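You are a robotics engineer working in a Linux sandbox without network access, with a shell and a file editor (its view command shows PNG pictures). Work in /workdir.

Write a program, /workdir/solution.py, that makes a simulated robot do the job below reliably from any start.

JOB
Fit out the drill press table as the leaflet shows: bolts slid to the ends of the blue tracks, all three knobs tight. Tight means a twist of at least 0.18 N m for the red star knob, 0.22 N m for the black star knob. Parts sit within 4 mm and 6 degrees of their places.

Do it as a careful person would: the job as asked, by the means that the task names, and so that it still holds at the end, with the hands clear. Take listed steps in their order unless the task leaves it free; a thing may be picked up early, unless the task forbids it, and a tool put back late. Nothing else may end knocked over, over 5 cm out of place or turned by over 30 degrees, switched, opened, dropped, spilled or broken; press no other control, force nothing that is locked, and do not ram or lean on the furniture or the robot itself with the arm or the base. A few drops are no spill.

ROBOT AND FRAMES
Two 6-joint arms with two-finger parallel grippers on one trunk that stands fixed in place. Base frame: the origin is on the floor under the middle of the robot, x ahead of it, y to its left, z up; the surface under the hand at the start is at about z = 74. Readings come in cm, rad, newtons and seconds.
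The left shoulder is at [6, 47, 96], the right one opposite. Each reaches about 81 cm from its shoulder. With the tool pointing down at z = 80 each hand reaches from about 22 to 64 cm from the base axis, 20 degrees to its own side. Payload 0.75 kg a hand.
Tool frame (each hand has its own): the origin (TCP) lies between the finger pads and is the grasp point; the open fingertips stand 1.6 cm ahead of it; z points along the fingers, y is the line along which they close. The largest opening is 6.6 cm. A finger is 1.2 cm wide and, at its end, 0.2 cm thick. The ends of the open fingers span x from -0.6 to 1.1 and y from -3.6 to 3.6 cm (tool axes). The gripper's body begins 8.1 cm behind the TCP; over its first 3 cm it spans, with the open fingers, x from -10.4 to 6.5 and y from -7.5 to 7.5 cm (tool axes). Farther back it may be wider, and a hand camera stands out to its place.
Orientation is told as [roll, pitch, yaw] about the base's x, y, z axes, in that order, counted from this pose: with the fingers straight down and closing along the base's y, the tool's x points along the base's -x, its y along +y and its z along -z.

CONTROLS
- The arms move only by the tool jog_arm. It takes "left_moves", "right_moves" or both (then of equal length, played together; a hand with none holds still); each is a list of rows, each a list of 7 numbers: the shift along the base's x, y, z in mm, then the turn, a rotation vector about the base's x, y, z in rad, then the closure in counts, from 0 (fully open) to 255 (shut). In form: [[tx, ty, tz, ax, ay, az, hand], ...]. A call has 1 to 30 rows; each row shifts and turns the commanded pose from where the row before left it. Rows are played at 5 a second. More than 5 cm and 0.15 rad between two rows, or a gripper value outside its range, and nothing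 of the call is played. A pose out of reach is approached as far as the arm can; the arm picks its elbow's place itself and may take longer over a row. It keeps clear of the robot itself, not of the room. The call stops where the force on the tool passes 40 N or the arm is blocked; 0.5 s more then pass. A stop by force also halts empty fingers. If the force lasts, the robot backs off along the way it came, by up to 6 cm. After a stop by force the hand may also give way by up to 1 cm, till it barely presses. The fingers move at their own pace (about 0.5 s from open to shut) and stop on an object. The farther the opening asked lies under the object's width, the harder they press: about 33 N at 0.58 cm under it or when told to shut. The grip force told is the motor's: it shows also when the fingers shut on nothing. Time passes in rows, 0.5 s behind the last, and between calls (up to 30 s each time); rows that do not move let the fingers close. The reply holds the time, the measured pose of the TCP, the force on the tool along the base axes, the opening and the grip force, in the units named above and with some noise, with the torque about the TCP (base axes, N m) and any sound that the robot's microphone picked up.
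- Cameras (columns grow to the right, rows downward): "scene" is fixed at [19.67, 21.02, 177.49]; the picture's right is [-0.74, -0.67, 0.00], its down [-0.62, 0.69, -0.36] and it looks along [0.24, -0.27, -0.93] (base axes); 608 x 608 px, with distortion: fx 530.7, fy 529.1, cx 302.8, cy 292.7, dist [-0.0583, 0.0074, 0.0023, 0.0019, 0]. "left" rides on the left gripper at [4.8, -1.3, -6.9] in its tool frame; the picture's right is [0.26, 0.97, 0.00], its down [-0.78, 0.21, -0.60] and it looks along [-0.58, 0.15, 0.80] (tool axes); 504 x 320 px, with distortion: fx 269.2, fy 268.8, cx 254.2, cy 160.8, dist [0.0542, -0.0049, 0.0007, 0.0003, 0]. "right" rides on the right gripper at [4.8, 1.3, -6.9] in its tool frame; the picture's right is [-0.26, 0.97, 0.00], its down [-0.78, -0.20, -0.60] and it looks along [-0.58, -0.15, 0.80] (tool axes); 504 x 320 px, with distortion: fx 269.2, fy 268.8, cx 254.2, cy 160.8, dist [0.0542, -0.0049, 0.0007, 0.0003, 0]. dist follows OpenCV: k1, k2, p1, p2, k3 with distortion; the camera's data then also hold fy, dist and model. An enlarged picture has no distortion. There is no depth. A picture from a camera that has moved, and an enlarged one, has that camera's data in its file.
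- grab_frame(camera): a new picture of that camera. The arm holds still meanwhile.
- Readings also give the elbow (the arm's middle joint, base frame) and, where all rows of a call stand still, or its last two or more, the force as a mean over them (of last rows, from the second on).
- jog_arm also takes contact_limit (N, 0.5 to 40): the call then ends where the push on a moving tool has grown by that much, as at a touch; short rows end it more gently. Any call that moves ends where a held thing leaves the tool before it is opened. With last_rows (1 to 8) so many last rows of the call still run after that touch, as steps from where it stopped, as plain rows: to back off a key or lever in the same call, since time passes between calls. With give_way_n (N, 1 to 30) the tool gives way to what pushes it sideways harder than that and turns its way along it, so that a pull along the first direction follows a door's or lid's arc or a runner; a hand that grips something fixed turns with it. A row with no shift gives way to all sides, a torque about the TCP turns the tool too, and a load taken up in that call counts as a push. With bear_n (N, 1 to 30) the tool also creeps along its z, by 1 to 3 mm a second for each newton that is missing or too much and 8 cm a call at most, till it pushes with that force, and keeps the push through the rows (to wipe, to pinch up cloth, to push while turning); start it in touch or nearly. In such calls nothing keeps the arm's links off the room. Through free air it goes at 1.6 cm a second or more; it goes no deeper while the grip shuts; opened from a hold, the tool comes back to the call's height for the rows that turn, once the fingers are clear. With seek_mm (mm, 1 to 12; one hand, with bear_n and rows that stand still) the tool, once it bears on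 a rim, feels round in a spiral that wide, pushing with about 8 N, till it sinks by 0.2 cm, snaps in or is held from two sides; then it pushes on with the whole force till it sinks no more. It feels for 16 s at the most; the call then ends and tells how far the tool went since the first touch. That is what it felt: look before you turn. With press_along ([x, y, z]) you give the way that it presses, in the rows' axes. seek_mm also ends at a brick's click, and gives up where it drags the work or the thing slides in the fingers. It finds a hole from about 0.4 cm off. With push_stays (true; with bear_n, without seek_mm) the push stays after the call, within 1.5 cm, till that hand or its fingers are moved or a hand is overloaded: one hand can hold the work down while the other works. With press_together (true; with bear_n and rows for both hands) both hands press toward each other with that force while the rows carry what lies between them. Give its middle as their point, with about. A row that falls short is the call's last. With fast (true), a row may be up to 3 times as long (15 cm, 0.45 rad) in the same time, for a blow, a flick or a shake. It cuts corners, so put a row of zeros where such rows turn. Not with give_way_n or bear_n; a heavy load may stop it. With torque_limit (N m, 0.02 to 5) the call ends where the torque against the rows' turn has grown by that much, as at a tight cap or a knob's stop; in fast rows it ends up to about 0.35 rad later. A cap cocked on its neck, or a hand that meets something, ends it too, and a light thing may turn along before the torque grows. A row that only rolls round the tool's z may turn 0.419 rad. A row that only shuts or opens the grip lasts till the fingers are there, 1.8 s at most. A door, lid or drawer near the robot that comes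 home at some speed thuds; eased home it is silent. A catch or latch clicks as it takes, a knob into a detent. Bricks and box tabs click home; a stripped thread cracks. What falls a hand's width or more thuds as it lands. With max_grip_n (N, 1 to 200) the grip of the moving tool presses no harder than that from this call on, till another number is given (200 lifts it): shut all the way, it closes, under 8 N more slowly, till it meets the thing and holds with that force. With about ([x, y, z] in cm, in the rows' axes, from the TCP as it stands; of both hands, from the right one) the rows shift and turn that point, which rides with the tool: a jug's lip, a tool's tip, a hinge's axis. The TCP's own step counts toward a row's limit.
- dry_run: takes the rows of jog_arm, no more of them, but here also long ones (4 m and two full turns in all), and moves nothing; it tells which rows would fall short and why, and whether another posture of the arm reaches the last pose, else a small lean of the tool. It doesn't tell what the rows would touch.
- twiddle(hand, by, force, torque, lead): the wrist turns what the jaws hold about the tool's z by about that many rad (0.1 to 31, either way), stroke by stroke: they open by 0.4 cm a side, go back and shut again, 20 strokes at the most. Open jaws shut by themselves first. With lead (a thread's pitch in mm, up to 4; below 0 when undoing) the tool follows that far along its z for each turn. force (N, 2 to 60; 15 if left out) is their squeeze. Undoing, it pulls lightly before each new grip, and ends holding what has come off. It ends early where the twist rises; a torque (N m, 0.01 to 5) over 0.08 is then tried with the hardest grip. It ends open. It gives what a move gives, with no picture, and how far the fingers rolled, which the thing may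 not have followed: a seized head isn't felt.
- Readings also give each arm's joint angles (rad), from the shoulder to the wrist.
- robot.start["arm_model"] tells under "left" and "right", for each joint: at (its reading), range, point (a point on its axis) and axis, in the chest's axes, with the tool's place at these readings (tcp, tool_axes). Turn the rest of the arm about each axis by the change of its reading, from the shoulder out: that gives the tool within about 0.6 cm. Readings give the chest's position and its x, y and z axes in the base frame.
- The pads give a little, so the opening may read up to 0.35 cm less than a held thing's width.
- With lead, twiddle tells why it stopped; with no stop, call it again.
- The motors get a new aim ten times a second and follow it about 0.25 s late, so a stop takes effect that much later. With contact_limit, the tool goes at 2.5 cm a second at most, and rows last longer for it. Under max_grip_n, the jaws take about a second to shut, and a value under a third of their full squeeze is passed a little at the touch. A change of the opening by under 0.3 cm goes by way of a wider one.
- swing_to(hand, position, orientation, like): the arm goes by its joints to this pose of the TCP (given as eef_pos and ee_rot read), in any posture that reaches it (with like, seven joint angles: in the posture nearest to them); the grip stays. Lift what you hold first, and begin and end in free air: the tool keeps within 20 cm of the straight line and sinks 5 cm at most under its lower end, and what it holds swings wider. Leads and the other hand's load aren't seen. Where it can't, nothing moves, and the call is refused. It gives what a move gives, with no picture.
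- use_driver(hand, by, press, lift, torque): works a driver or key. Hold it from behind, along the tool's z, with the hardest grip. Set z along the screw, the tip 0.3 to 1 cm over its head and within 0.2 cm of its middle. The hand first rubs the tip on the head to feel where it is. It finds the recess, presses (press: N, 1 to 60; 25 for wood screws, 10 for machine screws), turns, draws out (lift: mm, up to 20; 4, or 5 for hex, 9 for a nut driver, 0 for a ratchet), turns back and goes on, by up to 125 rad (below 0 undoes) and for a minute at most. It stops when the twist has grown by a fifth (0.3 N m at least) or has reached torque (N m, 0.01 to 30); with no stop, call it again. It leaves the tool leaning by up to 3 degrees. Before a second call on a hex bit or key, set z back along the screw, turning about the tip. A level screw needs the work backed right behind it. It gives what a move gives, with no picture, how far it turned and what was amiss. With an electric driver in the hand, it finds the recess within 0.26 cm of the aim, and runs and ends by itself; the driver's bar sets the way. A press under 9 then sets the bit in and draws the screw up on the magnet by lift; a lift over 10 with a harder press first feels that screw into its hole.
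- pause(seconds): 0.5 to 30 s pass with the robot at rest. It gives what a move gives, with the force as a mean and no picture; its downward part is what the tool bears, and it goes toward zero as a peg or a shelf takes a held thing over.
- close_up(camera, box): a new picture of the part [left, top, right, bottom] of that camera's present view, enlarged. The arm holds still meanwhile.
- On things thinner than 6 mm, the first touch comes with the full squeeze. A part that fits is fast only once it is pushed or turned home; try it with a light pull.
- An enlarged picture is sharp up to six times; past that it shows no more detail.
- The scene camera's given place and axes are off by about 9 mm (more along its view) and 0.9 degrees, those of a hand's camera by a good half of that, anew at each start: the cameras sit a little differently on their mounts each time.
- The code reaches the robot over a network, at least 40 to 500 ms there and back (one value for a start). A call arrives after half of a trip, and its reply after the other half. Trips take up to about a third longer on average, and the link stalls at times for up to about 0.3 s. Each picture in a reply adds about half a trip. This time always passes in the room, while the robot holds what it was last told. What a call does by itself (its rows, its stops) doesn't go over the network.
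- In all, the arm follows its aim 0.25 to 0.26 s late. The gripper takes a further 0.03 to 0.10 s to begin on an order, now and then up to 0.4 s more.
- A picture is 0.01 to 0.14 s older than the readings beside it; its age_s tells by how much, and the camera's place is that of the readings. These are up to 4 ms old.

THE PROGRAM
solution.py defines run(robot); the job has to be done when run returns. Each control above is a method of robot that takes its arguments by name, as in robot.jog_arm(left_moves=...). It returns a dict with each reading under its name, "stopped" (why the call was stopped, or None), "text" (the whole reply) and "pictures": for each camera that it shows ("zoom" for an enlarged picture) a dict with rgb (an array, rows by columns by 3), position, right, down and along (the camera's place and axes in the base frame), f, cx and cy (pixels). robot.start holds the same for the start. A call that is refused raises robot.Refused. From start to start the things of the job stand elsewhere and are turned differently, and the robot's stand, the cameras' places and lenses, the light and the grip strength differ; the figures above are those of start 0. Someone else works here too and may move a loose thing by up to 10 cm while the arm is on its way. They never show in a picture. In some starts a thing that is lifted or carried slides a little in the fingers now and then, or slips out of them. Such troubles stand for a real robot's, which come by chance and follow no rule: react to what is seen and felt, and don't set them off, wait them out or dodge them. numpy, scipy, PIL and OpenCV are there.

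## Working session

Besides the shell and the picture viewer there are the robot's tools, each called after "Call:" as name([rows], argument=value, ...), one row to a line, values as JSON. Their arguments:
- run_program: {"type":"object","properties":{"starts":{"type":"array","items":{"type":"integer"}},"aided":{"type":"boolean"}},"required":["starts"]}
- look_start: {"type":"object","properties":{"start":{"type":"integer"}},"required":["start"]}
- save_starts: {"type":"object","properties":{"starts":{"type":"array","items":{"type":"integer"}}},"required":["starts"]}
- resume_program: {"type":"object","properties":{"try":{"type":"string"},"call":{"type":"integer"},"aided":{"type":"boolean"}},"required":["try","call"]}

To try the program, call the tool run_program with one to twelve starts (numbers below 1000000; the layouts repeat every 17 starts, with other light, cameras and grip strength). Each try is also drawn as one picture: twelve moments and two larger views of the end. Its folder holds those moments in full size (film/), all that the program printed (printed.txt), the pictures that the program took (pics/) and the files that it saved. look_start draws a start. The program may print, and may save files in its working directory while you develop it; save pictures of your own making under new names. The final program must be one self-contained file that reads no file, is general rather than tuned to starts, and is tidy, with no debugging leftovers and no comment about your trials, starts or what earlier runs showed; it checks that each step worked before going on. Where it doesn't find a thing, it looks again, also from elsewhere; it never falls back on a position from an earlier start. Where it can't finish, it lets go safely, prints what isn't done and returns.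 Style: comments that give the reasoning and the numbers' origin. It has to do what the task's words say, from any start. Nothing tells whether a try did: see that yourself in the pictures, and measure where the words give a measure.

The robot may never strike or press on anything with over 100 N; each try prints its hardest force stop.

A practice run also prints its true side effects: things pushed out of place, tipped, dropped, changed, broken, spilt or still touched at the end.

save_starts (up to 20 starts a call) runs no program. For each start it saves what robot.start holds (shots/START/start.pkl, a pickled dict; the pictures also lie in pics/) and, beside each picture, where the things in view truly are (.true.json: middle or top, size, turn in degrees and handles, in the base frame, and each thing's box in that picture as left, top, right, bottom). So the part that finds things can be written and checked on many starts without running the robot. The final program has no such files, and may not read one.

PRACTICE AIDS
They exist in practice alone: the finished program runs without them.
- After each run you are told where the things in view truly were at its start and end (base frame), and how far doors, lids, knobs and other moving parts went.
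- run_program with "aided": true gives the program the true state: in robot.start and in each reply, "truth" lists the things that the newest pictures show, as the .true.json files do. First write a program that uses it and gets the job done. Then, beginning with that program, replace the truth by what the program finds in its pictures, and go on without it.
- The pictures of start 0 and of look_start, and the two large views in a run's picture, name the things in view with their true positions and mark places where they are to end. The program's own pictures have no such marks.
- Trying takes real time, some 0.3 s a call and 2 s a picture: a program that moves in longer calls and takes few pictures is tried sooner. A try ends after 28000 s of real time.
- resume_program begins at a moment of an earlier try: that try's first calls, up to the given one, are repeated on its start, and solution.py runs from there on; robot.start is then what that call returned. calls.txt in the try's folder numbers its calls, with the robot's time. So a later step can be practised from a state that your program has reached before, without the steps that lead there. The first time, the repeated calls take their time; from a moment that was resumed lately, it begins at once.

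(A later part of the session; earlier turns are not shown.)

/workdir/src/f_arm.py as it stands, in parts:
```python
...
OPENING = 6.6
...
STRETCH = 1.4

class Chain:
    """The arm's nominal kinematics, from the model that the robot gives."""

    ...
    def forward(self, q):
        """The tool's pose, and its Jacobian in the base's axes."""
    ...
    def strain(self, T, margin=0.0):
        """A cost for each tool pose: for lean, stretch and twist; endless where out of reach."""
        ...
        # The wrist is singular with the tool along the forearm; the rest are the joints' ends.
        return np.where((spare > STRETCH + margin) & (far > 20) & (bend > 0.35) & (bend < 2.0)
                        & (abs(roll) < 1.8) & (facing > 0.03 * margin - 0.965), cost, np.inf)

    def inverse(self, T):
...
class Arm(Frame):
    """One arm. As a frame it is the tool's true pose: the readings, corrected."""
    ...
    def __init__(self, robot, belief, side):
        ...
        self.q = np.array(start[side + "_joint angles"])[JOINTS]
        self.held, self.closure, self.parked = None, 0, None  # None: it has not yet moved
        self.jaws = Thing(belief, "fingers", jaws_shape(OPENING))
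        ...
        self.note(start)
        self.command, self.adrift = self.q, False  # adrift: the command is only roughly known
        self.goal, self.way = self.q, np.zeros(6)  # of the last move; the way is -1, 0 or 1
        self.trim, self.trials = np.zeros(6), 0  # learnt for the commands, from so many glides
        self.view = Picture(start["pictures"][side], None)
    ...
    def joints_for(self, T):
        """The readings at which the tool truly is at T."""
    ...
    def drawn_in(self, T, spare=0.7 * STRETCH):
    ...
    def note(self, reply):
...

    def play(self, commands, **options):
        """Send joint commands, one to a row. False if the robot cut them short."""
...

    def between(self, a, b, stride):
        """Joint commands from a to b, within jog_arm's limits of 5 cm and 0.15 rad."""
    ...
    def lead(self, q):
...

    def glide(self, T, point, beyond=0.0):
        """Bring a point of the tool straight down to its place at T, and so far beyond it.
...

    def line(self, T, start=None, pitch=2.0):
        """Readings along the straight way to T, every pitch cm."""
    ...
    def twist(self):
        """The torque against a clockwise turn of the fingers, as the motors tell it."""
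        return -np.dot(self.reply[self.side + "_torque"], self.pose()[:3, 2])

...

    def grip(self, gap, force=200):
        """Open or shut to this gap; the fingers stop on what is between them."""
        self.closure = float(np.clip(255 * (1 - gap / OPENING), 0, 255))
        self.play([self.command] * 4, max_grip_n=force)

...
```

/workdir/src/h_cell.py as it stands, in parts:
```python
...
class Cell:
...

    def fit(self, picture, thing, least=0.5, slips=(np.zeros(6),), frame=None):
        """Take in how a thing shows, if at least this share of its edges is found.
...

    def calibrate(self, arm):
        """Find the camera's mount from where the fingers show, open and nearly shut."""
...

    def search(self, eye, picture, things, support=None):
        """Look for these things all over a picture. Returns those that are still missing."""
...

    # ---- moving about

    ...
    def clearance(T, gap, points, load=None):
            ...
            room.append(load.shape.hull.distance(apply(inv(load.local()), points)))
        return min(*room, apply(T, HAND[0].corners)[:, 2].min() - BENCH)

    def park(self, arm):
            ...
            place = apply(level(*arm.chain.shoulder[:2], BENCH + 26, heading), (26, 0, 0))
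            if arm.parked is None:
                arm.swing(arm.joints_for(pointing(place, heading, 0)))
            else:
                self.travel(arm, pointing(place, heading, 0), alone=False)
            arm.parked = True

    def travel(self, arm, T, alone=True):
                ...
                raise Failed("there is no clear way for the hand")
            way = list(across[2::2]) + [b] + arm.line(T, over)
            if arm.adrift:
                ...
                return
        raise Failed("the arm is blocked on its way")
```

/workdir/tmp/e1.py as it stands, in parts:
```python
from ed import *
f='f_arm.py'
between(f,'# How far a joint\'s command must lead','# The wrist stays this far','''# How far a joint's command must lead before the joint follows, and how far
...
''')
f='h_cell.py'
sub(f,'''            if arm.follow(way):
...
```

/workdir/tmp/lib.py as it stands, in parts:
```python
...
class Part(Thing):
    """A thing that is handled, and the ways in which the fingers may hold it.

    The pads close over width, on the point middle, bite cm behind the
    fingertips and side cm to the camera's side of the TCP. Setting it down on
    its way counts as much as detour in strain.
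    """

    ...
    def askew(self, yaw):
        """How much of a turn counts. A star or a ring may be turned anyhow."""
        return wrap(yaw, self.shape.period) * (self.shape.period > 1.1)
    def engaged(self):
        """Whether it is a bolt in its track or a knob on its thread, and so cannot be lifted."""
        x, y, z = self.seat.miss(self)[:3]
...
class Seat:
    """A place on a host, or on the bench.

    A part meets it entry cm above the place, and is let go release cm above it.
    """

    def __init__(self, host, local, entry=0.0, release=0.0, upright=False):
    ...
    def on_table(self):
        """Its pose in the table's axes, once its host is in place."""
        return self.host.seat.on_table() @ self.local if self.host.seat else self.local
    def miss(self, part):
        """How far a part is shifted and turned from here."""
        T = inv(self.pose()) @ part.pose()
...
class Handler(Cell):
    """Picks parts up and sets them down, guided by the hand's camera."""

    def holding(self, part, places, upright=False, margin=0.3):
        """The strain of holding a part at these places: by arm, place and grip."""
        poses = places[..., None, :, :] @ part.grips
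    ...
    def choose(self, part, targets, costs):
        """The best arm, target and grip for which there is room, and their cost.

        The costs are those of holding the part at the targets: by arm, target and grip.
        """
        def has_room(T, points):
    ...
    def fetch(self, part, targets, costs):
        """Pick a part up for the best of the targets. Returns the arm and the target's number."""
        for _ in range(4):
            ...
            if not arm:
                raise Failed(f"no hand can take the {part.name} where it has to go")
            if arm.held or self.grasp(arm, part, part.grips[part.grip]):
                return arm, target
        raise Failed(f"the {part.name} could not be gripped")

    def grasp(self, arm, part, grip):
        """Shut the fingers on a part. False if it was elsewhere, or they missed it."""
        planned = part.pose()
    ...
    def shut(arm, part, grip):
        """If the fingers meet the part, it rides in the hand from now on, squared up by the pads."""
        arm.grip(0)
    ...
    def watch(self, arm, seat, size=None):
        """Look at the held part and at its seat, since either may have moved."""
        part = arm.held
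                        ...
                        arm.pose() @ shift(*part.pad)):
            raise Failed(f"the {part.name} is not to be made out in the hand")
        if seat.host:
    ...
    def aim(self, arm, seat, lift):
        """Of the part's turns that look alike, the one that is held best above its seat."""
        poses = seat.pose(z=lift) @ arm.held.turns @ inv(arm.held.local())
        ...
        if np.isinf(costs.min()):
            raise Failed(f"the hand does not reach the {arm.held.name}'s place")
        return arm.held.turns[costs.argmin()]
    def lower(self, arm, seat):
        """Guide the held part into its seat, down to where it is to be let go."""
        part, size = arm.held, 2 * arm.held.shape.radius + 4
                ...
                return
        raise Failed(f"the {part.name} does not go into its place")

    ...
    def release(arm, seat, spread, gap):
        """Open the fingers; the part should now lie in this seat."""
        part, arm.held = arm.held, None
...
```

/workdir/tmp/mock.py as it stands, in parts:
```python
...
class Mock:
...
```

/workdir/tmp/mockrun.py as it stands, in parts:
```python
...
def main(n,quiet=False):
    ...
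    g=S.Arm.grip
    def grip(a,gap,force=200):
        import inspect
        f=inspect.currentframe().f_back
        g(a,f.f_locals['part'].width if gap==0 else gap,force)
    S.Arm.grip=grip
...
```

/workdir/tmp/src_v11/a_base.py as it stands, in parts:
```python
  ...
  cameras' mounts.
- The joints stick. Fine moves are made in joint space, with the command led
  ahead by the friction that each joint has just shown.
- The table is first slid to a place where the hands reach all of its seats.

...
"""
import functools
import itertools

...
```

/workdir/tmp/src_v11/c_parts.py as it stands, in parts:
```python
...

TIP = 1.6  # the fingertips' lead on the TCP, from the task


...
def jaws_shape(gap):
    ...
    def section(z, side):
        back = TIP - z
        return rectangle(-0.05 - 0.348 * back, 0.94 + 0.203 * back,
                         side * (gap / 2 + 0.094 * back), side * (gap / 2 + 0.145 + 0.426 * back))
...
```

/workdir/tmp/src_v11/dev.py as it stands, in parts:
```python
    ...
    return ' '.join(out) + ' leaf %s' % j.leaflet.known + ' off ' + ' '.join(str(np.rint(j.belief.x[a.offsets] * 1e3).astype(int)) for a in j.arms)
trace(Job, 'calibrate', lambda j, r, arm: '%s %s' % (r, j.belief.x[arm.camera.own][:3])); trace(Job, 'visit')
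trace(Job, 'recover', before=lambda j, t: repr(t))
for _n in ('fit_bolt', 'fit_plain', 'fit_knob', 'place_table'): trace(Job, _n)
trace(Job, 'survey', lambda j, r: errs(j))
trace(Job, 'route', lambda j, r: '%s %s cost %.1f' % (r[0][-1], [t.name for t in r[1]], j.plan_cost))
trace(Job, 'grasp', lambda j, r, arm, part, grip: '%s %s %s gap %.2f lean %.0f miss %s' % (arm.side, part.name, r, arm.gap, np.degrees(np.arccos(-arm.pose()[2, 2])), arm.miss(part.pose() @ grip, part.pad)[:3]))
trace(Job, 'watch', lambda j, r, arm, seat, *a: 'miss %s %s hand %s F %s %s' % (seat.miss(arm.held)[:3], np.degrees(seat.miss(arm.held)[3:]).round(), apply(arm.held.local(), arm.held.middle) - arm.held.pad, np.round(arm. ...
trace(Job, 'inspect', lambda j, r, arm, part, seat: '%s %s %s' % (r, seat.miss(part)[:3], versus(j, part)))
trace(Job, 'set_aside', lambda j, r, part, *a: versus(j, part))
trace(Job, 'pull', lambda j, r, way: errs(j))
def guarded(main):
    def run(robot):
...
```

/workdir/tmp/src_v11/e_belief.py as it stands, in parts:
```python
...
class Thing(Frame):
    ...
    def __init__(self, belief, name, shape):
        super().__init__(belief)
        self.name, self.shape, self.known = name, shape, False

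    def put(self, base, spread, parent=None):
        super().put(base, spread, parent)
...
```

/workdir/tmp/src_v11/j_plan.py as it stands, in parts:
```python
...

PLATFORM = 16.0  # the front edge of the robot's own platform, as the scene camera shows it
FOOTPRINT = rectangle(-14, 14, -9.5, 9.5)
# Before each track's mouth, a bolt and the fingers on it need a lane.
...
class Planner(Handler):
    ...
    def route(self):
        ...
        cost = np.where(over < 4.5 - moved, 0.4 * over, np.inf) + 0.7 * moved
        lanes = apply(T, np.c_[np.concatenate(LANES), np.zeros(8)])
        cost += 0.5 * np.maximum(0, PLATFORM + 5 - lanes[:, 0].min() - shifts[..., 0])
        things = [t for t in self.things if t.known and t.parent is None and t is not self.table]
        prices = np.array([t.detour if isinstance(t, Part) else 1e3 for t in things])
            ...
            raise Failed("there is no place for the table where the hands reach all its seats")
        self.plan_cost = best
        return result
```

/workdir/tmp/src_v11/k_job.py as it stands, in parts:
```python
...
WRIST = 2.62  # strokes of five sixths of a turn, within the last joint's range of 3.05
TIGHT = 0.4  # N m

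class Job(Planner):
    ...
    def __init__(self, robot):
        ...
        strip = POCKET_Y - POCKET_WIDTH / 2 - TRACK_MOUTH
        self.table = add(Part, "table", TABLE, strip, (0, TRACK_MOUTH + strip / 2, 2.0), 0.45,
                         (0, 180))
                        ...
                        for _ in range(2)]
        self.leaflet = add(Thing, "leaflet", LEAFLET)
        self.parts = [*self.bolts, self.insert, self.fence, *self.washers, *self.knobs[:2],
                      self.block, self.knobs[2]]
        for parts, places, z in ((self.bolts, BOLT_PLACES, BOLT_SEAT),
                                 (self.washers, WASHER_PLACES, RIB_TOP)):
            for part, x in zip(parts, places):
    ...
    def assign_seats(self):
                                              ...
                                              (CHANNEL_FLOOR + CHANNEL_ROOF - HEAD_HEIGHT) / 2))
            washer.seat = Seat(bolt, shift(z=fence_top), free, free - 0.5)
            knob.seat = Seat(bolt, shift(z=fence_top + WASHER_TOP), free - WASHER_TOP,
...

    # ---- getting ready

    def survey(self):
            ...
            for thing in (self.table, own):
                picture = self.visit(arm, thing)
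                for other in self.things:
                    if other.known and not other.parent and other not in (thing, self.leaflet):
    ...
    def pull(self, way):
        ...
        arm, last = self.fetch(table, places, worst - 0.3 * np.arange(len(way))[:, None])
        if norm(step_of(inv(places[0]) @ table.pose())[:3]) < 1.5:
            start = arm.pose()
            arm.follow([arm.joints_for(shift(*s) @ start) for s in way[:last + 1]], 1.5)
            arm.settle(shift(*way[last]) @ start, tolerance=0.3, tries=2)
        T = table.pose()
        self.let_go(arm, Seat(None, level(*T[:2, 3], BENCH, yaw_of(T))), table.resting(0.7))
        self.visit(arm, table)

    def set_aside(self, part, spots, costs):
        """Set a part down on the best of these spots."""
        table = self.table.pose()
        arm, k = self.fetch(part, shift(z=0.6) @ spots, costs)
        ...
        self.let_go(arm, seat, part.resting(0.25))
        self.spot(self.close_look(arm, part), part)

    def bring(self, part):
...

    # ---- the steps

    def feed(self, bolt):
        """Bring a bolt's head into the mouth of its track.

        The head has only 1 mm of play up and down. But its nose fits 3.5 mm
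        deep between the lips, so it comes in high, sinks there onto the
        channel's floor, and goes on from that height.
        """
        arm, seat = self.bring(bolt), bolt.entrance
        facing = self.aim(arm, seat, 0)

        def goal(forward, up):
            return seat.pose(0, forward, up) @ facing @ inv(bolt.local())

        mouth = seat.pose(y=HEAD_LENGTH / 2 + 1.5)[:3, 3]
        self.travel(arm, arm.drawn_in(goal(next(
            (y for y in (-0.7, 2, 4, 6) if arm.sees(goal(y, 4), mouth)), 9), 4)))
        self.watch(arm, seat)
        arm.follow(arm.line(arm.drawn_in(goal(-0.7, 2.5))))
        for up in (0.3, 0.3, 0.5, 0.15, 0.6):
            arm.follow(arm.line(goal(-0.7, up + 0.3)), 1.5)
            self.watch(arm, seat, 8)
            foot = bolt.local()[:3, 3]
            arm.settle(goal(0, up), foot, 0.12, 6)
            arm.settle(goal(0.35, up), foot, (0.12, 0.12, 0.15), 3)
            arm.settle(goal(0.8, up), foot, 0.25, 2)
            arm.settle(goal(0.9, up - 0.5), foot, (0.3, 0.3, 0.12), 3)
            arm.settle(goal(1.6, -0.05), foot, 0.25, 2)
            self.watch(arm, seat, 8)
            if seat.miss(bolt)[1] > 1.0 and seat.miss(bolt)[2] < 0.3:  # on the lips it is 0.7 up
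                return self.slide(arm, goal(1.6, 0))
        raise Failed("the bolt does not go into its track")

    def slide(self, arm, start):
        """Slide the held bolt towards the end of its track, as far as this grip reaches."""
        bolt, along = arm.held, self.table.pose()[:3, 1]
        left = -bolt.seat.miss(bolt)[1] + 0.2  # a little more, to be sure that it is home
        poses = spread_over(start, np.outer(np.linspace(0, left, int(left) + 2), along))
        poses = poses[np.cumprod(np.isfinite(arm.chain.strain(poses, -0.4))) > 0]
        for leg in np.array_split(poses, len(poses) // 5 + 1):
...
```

```bash
cd /workdir; grep -h -A12 "stroke False" runs/012_start18/trace.txt | cut -c1-150 | head -60
```

```text
[379 t836]   stroke False q6 1.24 tw -0.23 [-5. -3. -2.] [0. 0. 0. 0. 0. 0.] [-0.3  -0.03 -0.15]
[380 t837]   tighten q6 1.234 tw 0.04 [-1. -1. -2.] [ 1. -0.  1. -2. -1. 23.] gap 3.56
[381 t839]   tighten q6 1.244 tw 0.21 [-8. -7. -2.] [-0.  1. -1. -0.  1. 33.] gap 3.56
[382 t840]   tighten q6 1.262 tw 0.20 [-15. -15.  -4.] [ 0. -1.  1. -1. -2. 35.] gap 3.56
[383 t841]   tighten q6 1.282 tw 0.23 [-16. -16.  -4.] [-0. -1.  3.  0. -4. 35.] gap 3.56
[384 t842]   tighten q6 1.300 tw 0.19 [-15. -16.  -4.] [-0. -2.  3. -0. -4. 37.] gap 3.56
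[385 t844]   tighten q6 1.320 tw 0.29 [-8. -8. -3.] [-1. -1.  2.  1. -2. 37.] gap 3.56
[386 t845]   tighten q6 1.339 tw 0.26 [-6. -8. -2.] [-1. -2.  4.  1. -4. 38.] gap 3.56
[387 t846]   tighten q6 1.362 tw 0.31 [-6. -6. -1.] [-1. -3.  5.  2. -6. 35.] gap 3.56
[388 t847]   tighten q6 1.380 tw 0.37 [9. 7. 2.] [-2. -1.  3.  4. -3. 37.] gap 3.56
[389 t849]   tighten q6 1.402 tw 0.33 [4. 2. 0.] [-2. -0.  1.  5. -2. 35.] gap 3.56
[390 t850]   tighten q6 1.416 tw 0.32 [-7. -8. -1.] [-2. -1.  3.  6. -4. 41.] gap 3.56
[391 t851]   tighten q6 1.436 tw 0.38 [-7. -6. -1.] [-3. -1.  2.  6. -3. 41.] gap 3.56
--
[489 t1099]   stroke False q6 1.78 tw -0.31 [2. 5. 2.] [0. 0. 0. 0. 0. 0.] [-0.21  0.08 -0.15]
[490 t1100]   tighten q6 1.775 tw -0.13 [-4. -7. -3.] [ 0. -0.  1. -0. -2. 24.] gap 3.52
[491 t1102]   tighten q6 1.785 tw 0.17 [1. 2. 1.] [-3. -1.  1.  8. -2. 35.] gap 3.52
[492 t1103]   tighten q6 1.792 tw 0.37 [-2. -3. -1.] [-3. -0.  1.  8. -2. 47.] gap 3.52
[493 t1104]   tighten q6 1.814 tw 0.30 [ -5. -10.  -2.] [-3. -1.  2.  9. -3. 46.] gap 3.52
[494 t1106]   tighten q6 1.832 tw 0.32 [-1. -3. -1.] [-4. -1.  3. 10. -4. 47.] gap 3.52
[495 t1107]   tighten q6 1.847 tw 0.39 [-2. -4. -1.] [-4. -1.  2. 10. -3. 52.] gap 3.52
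[496 t1108]   tighten q6 1.871 tw 0.41 [-1. -4. -0.] [-4. -1.  2. 10. -3. 49.] gap 3.52
[501 t1116] inspect True [ 0.02 -0.06 -0.04] black knob bel [9.5  6.26 7.28] y147 t0.3 | true-bel [0.01 0.01 0.02] y-0 tilt 0 <black 0.70 0.72, table 
[516 t1146] grasp left stop block True gap 3.49 lean 10 miss [0.02 0.03 0.19] <stop  0.95, stop  0.99>
[519 t1156] watch miss [ 0.06 -0.37  6.46] [-1. -1. -1.] hand [-0.04  0.   -0.21] F [-16.  29.  -3.]  true-bel [ 0.02 -0.12 -0.01] y-0 tilt 1 <stop  0
[521 t1161] watch miss [-0.2  -0.16  3.12] [0. 0. 0.] hand [-0.04  0.   -0.22] F [ 4. -5.  6.]  true-bel [ 0.02 -0.16  0.03] y-0 tilt 1 <stop  0.80, t
[529 t1173] watch miss [-0.08 -0.02  1.77] [0. 0. 0.] hand [-0.04  0.   -0.22] F [ 5. -9.  5.]  true-bel [-0.02 -0.18  0.09] y-0 tilt 1 <stop  0.80, t
--
[665 t1546]   stroke False q6 0.44 tw -0.38 [-1. -2.  0.] [0. 0. 0. 0. 0. 0.] [ 0.03 -0.02 -0.05]
[666 t1547]   tighten q6 0.432 tw -0.06 [-6. -9. -0.] [-0.  1. -1.  1.  1. 23.] gap 2.59
[667 t1549]   tighten q6 0.437 tw 0.19 [-2. -5.  0.] [-1.  0. -0.  2.  0. 38.] gap 2.59
[668 t1550]   tighten q6 0.445 tw 0.27 [ -5. -10.   0.] [-2. -0.  1.  4. -1. 50.] gap 2.59
[669 t1551]   tighten q6 0.473 tw 0.31 [ 1. -1.  2.] [-2. -2.  3.  6. -4. 42.] gap 2.59
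[670 t1552]   tighten q6 0.482 tw 0.39 [0. 1. 3.] [-2. -0.  0.  4. -1. 53.] gap 2.59
[671 t1554]   tighten q6 0.510 tw 0.31 [ 1. -1.  2.] [-3. -0.  1.  8. -2. 45.] gap 2.59
[672 t1555]   tighten q6 0.525 tw 0.42 [1. 1. 3.] [-2. -1.  2.  6. -4. 50.] gap 2.59
[677 t1561] inspect True [-0.06 -0.02 -0.06] red knob bel [2.44 6.25 8.2 ] y-143 t0.4 | true-bel [-0.08  0.05  0.1 ] y1 tilt 0 <table 0.88, red k 0.92
```

```bash
cd /workdir; cp -r src tmp/src_v12; cat > tmp/e2.py <<'E'
from ed import *
f='f_arm.py'
sub(f,'''class Chain:
''','''def off_platform(T):
    """The room between the hand and the robot's own platform, as dry_run outlines it."""
    body = T[..., :3, 3] - 8 * T[..., :3, 2]
    return body[..., 0] + 0.5 * body[..., 2] - 3 * abs(T[..., 0, 1]) - 65.3


class Chain:
''')
sub(f,'''        return np.where((spare > STRETCH + margin) & (far > 20) & (bend > 0.35) & (bend < 2.0)
                        & (abs(roll) < 1.8) & (facing > 0.03 * margin - 0.965), cost, np.inf)
''','''        return np.where((spare > STRETCH + margin) & (off_platform(T) > margin) & (far > 20)
                        & (bend > 0.35) & (bend < 2.0) & (abs(roll) < 1.8)
                        & (facing > 0.03 * margin - 0.965), cost, np.inf)
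''')
sub(f,"self.held, self.closure, self.parked = None, 0, None  # None: it has not yet moved","self.held, self.closure, self.parked = None, 0, False")
sub(f,'''        self.command, self.adrift = self.q, False  # adrift: the command is only roughly known
        self.goal, self.way = self.q, np.zeros(6)  # of the last move; the way is -1, 0 or 1
''','''        self.command = self.goal = self.q  # the last move's, in joint angles
        self.way = np.zeros(6)  # in which each joint last went: -1, 0 or 1
''')
between(f,'    def play(self, commands','    def between(self, a, b','''    def send(self, control, command, **details):
        """Call a control that ends at this joint command. False if the robot cut it short."""
        self.note(control(**details))
        stopped, self.command = self.reply["stopped"], command
        if stopped:  # the robot then takes a pose near the one it reads as its command
            self.command, self.goal, self.way = self.q, self.q, np.zeros(6)
        if self.held and self.gap < 0.3 * self.held.width:
            part, self.held = self.held, None
            part.put_back()
            raise Lost(part)
        return not stopped

    def play(self, commands, **options):
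        """Send joint commands, one to a row."""
        poses = [self.chain.forward(q)[0] for q in [self.command, *commands]]
        rows = [[*(10 * (b[:3, 3] - a[:3, 3])).tolist(),
                 *turn_of(b[:3, :3] @ a[:3, :3].T).tolist(), self.closure]
                for a, b in zip(poses, poses[1:])]
        return all(self.send(self.robot.jog_arm, commands[:i + 30][-1], **options,
                             **{self.side + "_moves": rows[i:i + 30]})
                   for i in range(0, len(rows), 30))

    def anchor(self, q):
        """Set the command anew, for readings q close by. Rows are relative, so it drifts."""
        self.way, self.trim, self.trials = np.zeros(6), np.zeros(6), 0
        command = q + self.lead(q)
        T = self.chain.forward(command)[0]
        with contextlib.suppress(self.robot.Refused):  # the old command will do
            self.send(self.robot.swing_to, command, hand=self.side, position=T[:3, 3].tolist(),
                      orientation=Rotation.from_matrix(T[:3, :3] @ DOWN).as_euler("xyz").tolist(),
                      like=np.insert(command, 2, 0).tolist())

''')
between(f,'    def glide(self, T','    def line(self, T','''    def glide(self, T, point, beyond=0.0, back=UP):
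        """Bring a point of the tool down to its place at T, and so many cm of height beyond it.

        It comes from the direction back. A joint that hardly moves stops anywhere
        within its friction, some millimetres off. So the hand rocks over the point
        on its last 1.6 cm: with all joints sliding, the point strays by only 0.7 mm.
        """
        place = apply(T, point)
        out = unit((place - self.chain.shoulder) * (1, 1, 0))
        rock = 0.017 * out + 0.006 * np.cross(UP, out)  # per cm: two slips of waist and elbow
        poses = [self.drawn_in(pose(turn(rock * h), place + h * back) @ shift(*-place) @ T)
                 for h in np.linspace(1.6, -beyond, int(5.5 + beyond / 0.4))]
        return self.follow(self.line(poses[0]) + [self.joints_for(X) for X in poses], 1.5)

    def settle(self, T, point, tolerance=0.07, tries=2, back=UP):
        """Glide to T through free air, and trim the commands by the mean of what they miss."""
        for _ in range(tries):
            if not self.glide(T, point, back=back):
                break
            self.trials = min(self.trials + 1, 3)
            self.trim = np.clip(self.trim + (self.goal - self.q) / (self.trials + 0.15),
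                                -0.035, 0.035)
            if (abs(self.miss(T, point)[:3]) < tolerance).all():
                break

''')
sub(f,'''        return -np.dot(self.reply[self.side + "_torque"], self.pose()[:3, 2])''','''        return -np.dot(self.reply[self.side + "_torque"], self.chain.forward(self.q)[0][:3, 2])''')
sub(f,'''    def grip(self, gap, force=200):''','''    def grip(self, gap):''')
sub(f,'''self.play([self.command] * 4, max_grip_n=force)''','''self.play([self.command] * 4, max_grip_n=200)''')
sub('a_base.py','import functools\n','import contextlib\nimport functools\n')
sub('a_base.py','''- The joints stick. Fine moves are made in joint space, with the command led
  ahead by the friction that each joint has just shown.
''','''- The joints stick. So moves are made in joint space, each command leading its
  joint by its friction, and fine moves keep all joints sliding to the end.
''')
sub('c_parts.py','''TIP = 1.6  # the fingertips' lead on the TCP, from the task
''','''DECKS = {TABLE: TABLE_TOP, FENCE: FENCE_TOP, BOARD: BOARD_TOP}  # where a thing may come to lie

TIP = 1.6  # the fingertips' lead on the TCP, from the task
TIP_ENDS = np.array([(-0.05, 0, TIP), (0.94, 0, TIP)])
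''')
sub('c_parts.py',"rectangle(-0.05 - 0.348 * back, 0.94 + 0.203 * back,","rectangle(TIP_ENDS[0, 0] - 0.348 * back, TIP_ENDS[1, 0] + 0.203 * back,")
sub('e_belief.py','''        self.name, self.shape, self.known = name, shape, False
''','''        self.name, self.shape, self.known = name, shape, False
        self.least = 0.37  # the share of its edges below which it counts as gone
''')

f='h_cell.py'
between(f,'    def fit(self, picture','    def calibrate(self','''    def fit(self, picture, thing, least, slips=(np.zeros(6),), frame=None):
        """Take in how a thing shows, if at least this share of its edges is found.

        It may have slipped, by the spreads given in rising order. A wrong pose can
        find half of the edges, so a larger slip must fit better than that, and
        clearly better than a smaller one.
        Returns whether it was found, or None if the picture does not cover its place.
        """
        belief, best = self.belief, None
        before = belief.x, belief.P
        for number, slip in enumerate(slips):
            belief.P = before[1].copy()
            thing.loosen(slip, frame)
            share, *after = align(picture, thing, self.scenery())
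            if share is None and not number:
                belief.P = before[1]
                return None
            if (share or 0) >= least:
                best, least = after, share + 0.12
            least = max(least, 0.55)
            if best and least > 0.87:
                break
        belief.x, belief.P = best or before
        return bool(best)

''')
between(f,'    def search(self, eye','    # ---- moving about','''    def search(self, eye, survey, things, support=None):
        """Look for these things all over a picture: on the bench, or on top of a support."""
        picture = survey.picture
        floor = support.pose()[2, 3] - BENCH + DECKS[support.shape] if support else 0.0
        for thing in things:
            others = [t for t in self.things if t.known and thing not in t.supports()
                      and t not in ((support, *support.supports()) if support else ())]
            best, kept = 0.9, None
            for T in survey.candidates(thing.shape, floor):
                # The leaflet's drawings look like the parts, and one knob like the other.
                ray = apply(inv(picture.camera.pose()), T[None, :3, 3] + thing.shape.high[2] * UP)
                if (best > 1.45 or render(staged(others, picture.camera), ray)[0][0] < FAR
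                        or any(norm(T[:3, 3] - t.pose()[:3, 3]) < 2.5 for t in others)
                        or support and support.shape.hull.distance(
                            apply(inv(support.pose()), T[None, :3, 3])) > 1):
                    continue
                score, state = self.confirm(eye, picture, thing, T, support)
                if score > best:
                    best, kept = score, state
            if kept:
                self.restore(thing, kept)

    def find(self, things, needed=True):
        """Search from the scene camera, then with each hand over its half of the bench."""
        def scan(eye):
            survey = Survey(eye.picture())
            if self.outline is None:
                self.outline = apply(inv(self.camera.pose()), survey.bench())
            self.search(eye, survey, [thing for thing in things if not thing.known])
            for support in self.things:  # a small thing may have fallen on a large one
                if support.known and support.shape in DECKS:
                    self.search(eye, survey, [thing for thing in things if not thing.known
                                              and thing.shape not in DECKS and needed], support)
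            return all(thing.known for thing in things)

        for thing in things:
            thing.known = False
        for arm in self.arms:
            self.park(arm)
        if scan(self) or not needed:
            return
        for (out, swing), arm in itertools.product(
                ((30, 0.9), (46, 0.8), (30, 0.2), (46, 0.3), (42, -0.2)), self.arms):
            heading = -swing * np.sign(arm.chain.shoulder[1])
            place = apply(level(*arm.chain.shoulder[:2], BENCH + 24, heading), (out, 0, 0))
            self.travel(arm, pointing(place, heading, -0.15))
            if scan(arm):
                return
        raise Failed(f"the {next(t.name for t in things if not t.known)} is not to be seen")

    def spot(self, picture, thing, close=False):
        """Fit a thing and what it lies on, and notice if one of them has been moved.

        A close-up may hold too little of a thing to outvote a shadow or a reflection.
        """
        base, *upper = *thing.supports()[::-1], thing
        for loose in (base, *upper[-1:]):
            slack = 0.15 if loose.shape is BOLT and loose.parent else 0.8  # in a pocket or track
            if self.fit(picture, loose, loose.least - 0.12 * close,
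                        (loose.resting(0.04), loose.resting(slack))) is False:
                raise Lost(loose)

    def hover(self, arm, thing, aside=0.0):
        """Hold a hand's camera over a thing, so that it shows between the open fingers."""
        place = thing.pose()[:3, 3]
        heading = np.arctan2(*(place - arm.chain.shoulder)[1::-1]) + aside
        self.travel(arm, arm.drawn_in(pointing(place, heading, 0) @ shift(8, 0, -20), 4.0))

    def recognise(self, thing):
        """Whether a thing lies about where it is thought to, as seen from one of two sides."""
        arm = min(self.arms, key=lambda arm: norm(thing.pose()[:3, 3] - arm.chain.shoulder))
        for aside in () if arm.held else (0.7, -0.7):
            self.hover(arm, thing, aside)
            if thing.parent:
                self.spot(arm.picture(), thing.supports()[-1])
            picture = arm.picture(apply(thing.pose(), thing.shape.high[2] / 2 * UP),
                                  2 * thing.shape.radius + 6)
            if self.fit(picture, thing, 0.55, (thing.resting(0.15), thing.resting(0.8))):
                return True
        return False

''')
sub(f,'''        return min(*room, apply(T, HAND[0].corners)[:, 2].min() - BENCH)
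''','''        return min(*room, apply(T, HAND[0].corners)[:, 2].min() - BENCH, off_platform(T) + 1.5)
''')
sub(f,'''            if arm.parked is None:
                arm.swing(arm.joints_for(pointing(place, heading, 0)))
            else:
                self.travel(arm, pointing(place, heading, 0), alone=False)
''','''            self.travel(arm, pointing(place, heading, 0), alone=False)
''')
between(f,'            way = list(across[2::2])','        raise Failed("the arm is blocked','''            if norm(up[:3, 3] - start[:3, 3]) > 0.5:
                arm.follow(arm.line(up))
            arm.anchor(a)
            if arm.follow(list(across[2::2]) + [b] + arm.line(T, over)):
                return
''')
E
PYTHONPATH=tmp python3 tmp/e2.py
cat > src/i_handle.py <<'E'


# ---------------------------------------------------------------- picking and placing

LEANS = np.radians([0, 10, 18, 25, 31, 36])  # a leaning tool reaches up to 12 cm farther
SEATED = np.array([0.1, 0.1, 0.03, 0.005, 0.005, 0.02])  # the play of a part in its seat
SLIP = np.array([0.3, 0.02, 0.3, 0.008, 0.08, 0.008])  # between the pads, in the tool's axes
# Where to aim in turn, in cm, when a part does not go in: within the fits' chamfers.
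FEELERS = 0.12 * np.array([(0, 0), (0, 0), (1, 0), (-1, 0), (0, 1), (0, -1)])


class Part(Thing):
    """A thing that is handled, and the ways in which the fingers may hold it.

    The pads close over width, on the point middle, side cm to the camera's side
    of the TCP. The fingertips then reach down to the height toe. Setting the
    part down on its way counts as much as detour in strain.
    """

    def __init__(self, belief, name, shape, width, middle, toe, headings, side=0.3,
                 opening=OPENING, detour=1.0):
        self.width, self.opening, self.detour = width, opening, detour
        self.middle, self.toe = np.array(middle, float), toe
        bites = (middle[2] - toe - (TIP_ENDS[1, 0] - side) * np.sin(LEANS)) / np.cos(LEANS)
        self.deepest = np.array([pointing(middle, heading, lean) @ shift(-side, 0, bite - TIP)
                                 for heading in np.radians(headings)
                                 for lean, bite in zip(LEANS, bites)])
        self.leaning = np.tile(LEANS > 0, len(headings))
        self.turns = np.array([level(0, 0, 0, a) for a in np.arange(0, 6.2, shape.period)])
        self.seat = self.entrance = None  # where it belongs, and where it is put in
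        self.grip = self.origin = None  # the number of the last grip, and where that took it from
        super().__init__(belief, name, shape)

    def put(self, base, spread, parent=None):
        super().put(base, spread, parent)
        if not isinstance(parent, Arm):  # only on the board is there room below a part's foot
            raised = parent is not None and parent.shape is BOARD
            self.grips = shift(z=0 if raised else max(0, -self.toe - 0.03)) @ self.deepest

    def put_back(self):
        """A part that has left the fingers is first looked for where it was taken from."""
        self.put(self.origin.local, self.resting(0.2), self.origin.host)

    def pad(self):
        """The point of the tool that grips it."""
        return apply(inv(self.grips[self.grip]), self.middle)

    def askew(self, yaw):
        """How much of a turn counts. A star or a ring may be turned anyhow."""
        return wrap(yaw, self.shape.period) * (self.shape.period > 1.1)

    def engaged(self):
        """Whether it is a bolt in its track or a knob on its thread, and so cannot be lifted."""
        x, y, z = self.seat.miss(self)[:3]
        if self.entrance:
            return np.hypot(x, z) < 0.5 and 0.5 > y > TRACK_MOUTH - FENCE_Y - 0.5
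        return self.seat.upright and np.hypot(x, y) < 0.4 and -0.5 < z < self.seat.entry

    def seated(self):
        """Whether it is in its seat, with room to spare on the task's 4 mm and 6 degrees."""
        miss = self.seat.miss(self)
        if self.entrance:  # the track sets a bolt's turn, and the fence will stand it upright
            return norm(miss[:3]) < 0.3 and miss[1] > -0.17
        return norm(miss[:3]) < 0.3 and norm(miss[3:]) < 0.08


class Seat:
    """A place on a host, or on the bench.

    A part meets it entry cm above the place, and is clearly in trial cm further
    down. Beside the place, the host rises ground cm above the part's foot.
    """

    def __init__(self, host, local, entry=0.0, ground=0.0, trial=0.5, upright=False):
        self.host, self.local, self.upright = host, local, upright
        self.entry, self.ground, self.trial = entry, ground, trial

    def pose(self, x=0.0, y=0.0, z=0.0):
        return (self.host.pose() if self.host else np.eye(4)) @ self.local @ shift(x, y, z)

    def on_table(self):
        """Its pose in the table's axes, once its host is in place."""
        return self.host.seat.on_table() @ self.local if self.host.seat else self.local

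    def miss(self, part):
        """How far a part is shifted and turned from here."""
        T = inv(self.pose()) @ part.pose()
        return step_of(T @ level(0, 0, 0, part.askew(yaw_of(T)) - yaw_of(T)))


class Handler(Cell):
    """Picks parts up and sets them down, guided by the hand's camera."""

    def holding(self, part, places, upright=False, margin=0.3):
        """The strain of holding a part at these places: by arm, place and grip."""
        poses = places[..., None, :, :] @ part.grips
        cost = np.array([arm.chain.strain(poses, margin) for arm in self.arms])
        return np.where(part.leaning & upright, np.inf, cost)

    def choose(self, part, targets, costs):
        """The best arm, target and grip for which there is room, and their cost.

        The costs are those of holding the part at the targets: by arm, target and grip.
        """
        def has_room(T, points):
            return self.clearance(T, part.opening, points) > 0.75

        here, points = part.pose(), self.obstacles()
        picking = self.holding(part, here)
        if part.parent in self.arms:
            picking[:] = np.inf
            picking[self.arms.index(part.parent), part.grip] = 0
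        else:
            picking[:, [not has_room(here @ grip, points) for grip in part.grips]] = np.inf
        total, points = costs + picking[:, None], self.obstacles(part)
        for index in np.argsort(total, None)[:min(400, np.isfinite(total).sum())]:
            a, target, g = np.unravel_index(index, total.shape)
            if has_room(shift(z=max(0, -part.toe)) @ targets[target] @ part.grips[g], points):
                return self.arms[a], target, g, total.flat[index]
        return None, None, None, np.inf

    def fetch(self, part, targets, costs):
        """Pick a part up for the best of the targets. Returns the arm and the target's number."""
        for _ in range(4):
            arm, target, grip = self.choose(part, targets, costs)[:3]
            if not arm:
                raise Failed(f"no hand can take the {part.name} where it has to go")
            part.grip = grip
            if arm.held or self.grasp(arm, part):
                return arm, target
        raise Failed(f"the {part.name} could not be gripped")

    def grasp(self, arm, part):
        """Shut the fingers on a part. False if it was elsewhere, or they missed it."""
        planned, grip, pad = part.pose(), part.grips[part.grip], part.pad()

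        def stayed():
            moved = step_of(inv(planned) @ part.pose())
            return norm(moved[:3]) < 1.2 and abs(moved[5]) < 0.25

        self.travel(arm, arm.drawn_in(planned @ grip @ shift(1.5, 0, -7)))
        arm.grip(part.opening)
        self.spot(arm.picture(), part)
        if not stayed():
            return False
        # Look again with the fingertips just above it, where little is left to go wrong.
        arm.settle(shift(z=part.shape.high[2] - part.toe + 0.9) @ part.pose() @ grip, pad, 0.15)
        self.spot(arm.picture(apply(part.pose(), part.middle), 2 * part.shape.radius + 4),
                  part, close=True)
        if not stayed():
            return False
        arm.settle(part.pose() @ grip, pad, (0.14, 0.14, 0.1), 3)
        return norm(arm.miss(part.pose() @ grip, pad)[:3]) < 0.3 and self.shut(arm, part)

    @staticmethod
    def shut(arm, part):
        """If the fingers meet the part, it rides in the hand from now on, squared up by the pads."""
        arm.grip(0)
        if not -0.5 < arm.gap - part.width < 0.5:
            arm.grip(part.opening)
            return False
        seen, grip = inv(arm.pose()) @ part.pose(), part.grips[part.grip]
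        held = pose(turn([0, turn_of((seen @ grip)[:3, :3])[1], 0]) @ grip[:3, :3].T)
        held[:3, 3] = apply(seen, part.middle) * (1, 0, 1) - held[:3, :3] @ part.middle
        arm.held, part.origin = part, Seat(part.parent, part.local())
        part.put(held, np.zeros(6), arm)
        part.loosen([0.1, 0.04, 0.05, 0.015, 0.02, 0.03], arm.pose() @ shift(*part.pad()))
        return True

    def watch(self, arm, seat, size=None):
        """Look at the held part and at its seat, since either may have moved."""
        part = arm.held
        picture = arm.picture(apply(part.pose(), part.shape.high[2] / 3 * UP) if size else None, size)
        if (not self.fit(picture, part, part.least, np.outer((0.04, 1, 3), SLIP),
                         arm.pose() @ shift(*part.pad()))
                and seat in (part.seat, part.entrance)):  # it can be set aside without that
            raise Failed(f"the {part.name} is not to be made out in the hand")
        if seat.host:
            base, *upper = *seat.host.supports()[::-1], seat.host
            self.spot(picture, base, close=bool(size))
            for thing in upper:
                self.fit(picture, thing, 0.55)

    def aim(self, arm, seat, lift):
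        """Of the part's turns that look alike, the one that is held best above its seat."""
        poses = seat.pose(z=lift) @ arm.held.turns @ inv(arm.held.local())
        costs = arm.chain.strain(poses, -0.4)
        if np.isinf(costs.min()):
            raise Failed(f"the hand does not reach the {arm.held.name}'s place")
        return arm.held.turns[costs.argmin()]

    def lower(self, arm, seat):
        """Guide the held part into its seat, down to where it is to be let go."""
        part, size = arm.held, 2 * arm.held.shape.radius + 4
        facing = self.aim(arm, seat, seat.entry)

        def goal(height, aside=(0, 0)):
            return seat.pose(*aside, height) @ facing @ inv(part.local())

        def below(height):
            self.watch(arm, seat, size)
            return seat.miss(part)[2] < height

        self.travel(arm, arm.drawn_in(goal(seat.entry + 4)))
        self.watch(arm, seat)
        for aside in FEELERS:
            arm.settle(goal(seat.entry + 0.7, aside), part.local()[:3, 3])
            self.watch(arm, seat, size)
            # A knob stops on its thread, all else before the fingertips touch down.
            toe = apply(inv(part.local()), TIP_ENDS)[:, 2].min()
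            end = seat.entry - 0.1 if seat.upright else max(0, seat.ground + 0.12 - toe)
            depth = seat.entry - end
            arm.glide(goal(seat.entry, aside), part.local()[:3, 3], min(depth + 0.1, seat.trial))
            if not below(seat.entry - seat.trial + 0.3 if depth > 0.25 else end + 0.35):
                continue
            if depth < seat.trial:
                return
            arm.follow(arm.line(goal(end - 0.1, aside), pitch=0.8), 0.8, onward=True)
            if below(end + 0.35):
                return
        raise Failed(f"the {part.name} does not go into its place")

    @staticmethod
    def release(arm, seat, spread, gap):
        """Open the fingers; the part should now lie in this seat."""
        part, arm.held = arm.held, None
        yaw = yaw_of(inv(seat.pose()) @ part.pose())
        part.put(seat.local @ level(0, 0, 0, yaw - part.askew(yaw)), spread, seat.host)
        arm.grip(gap)

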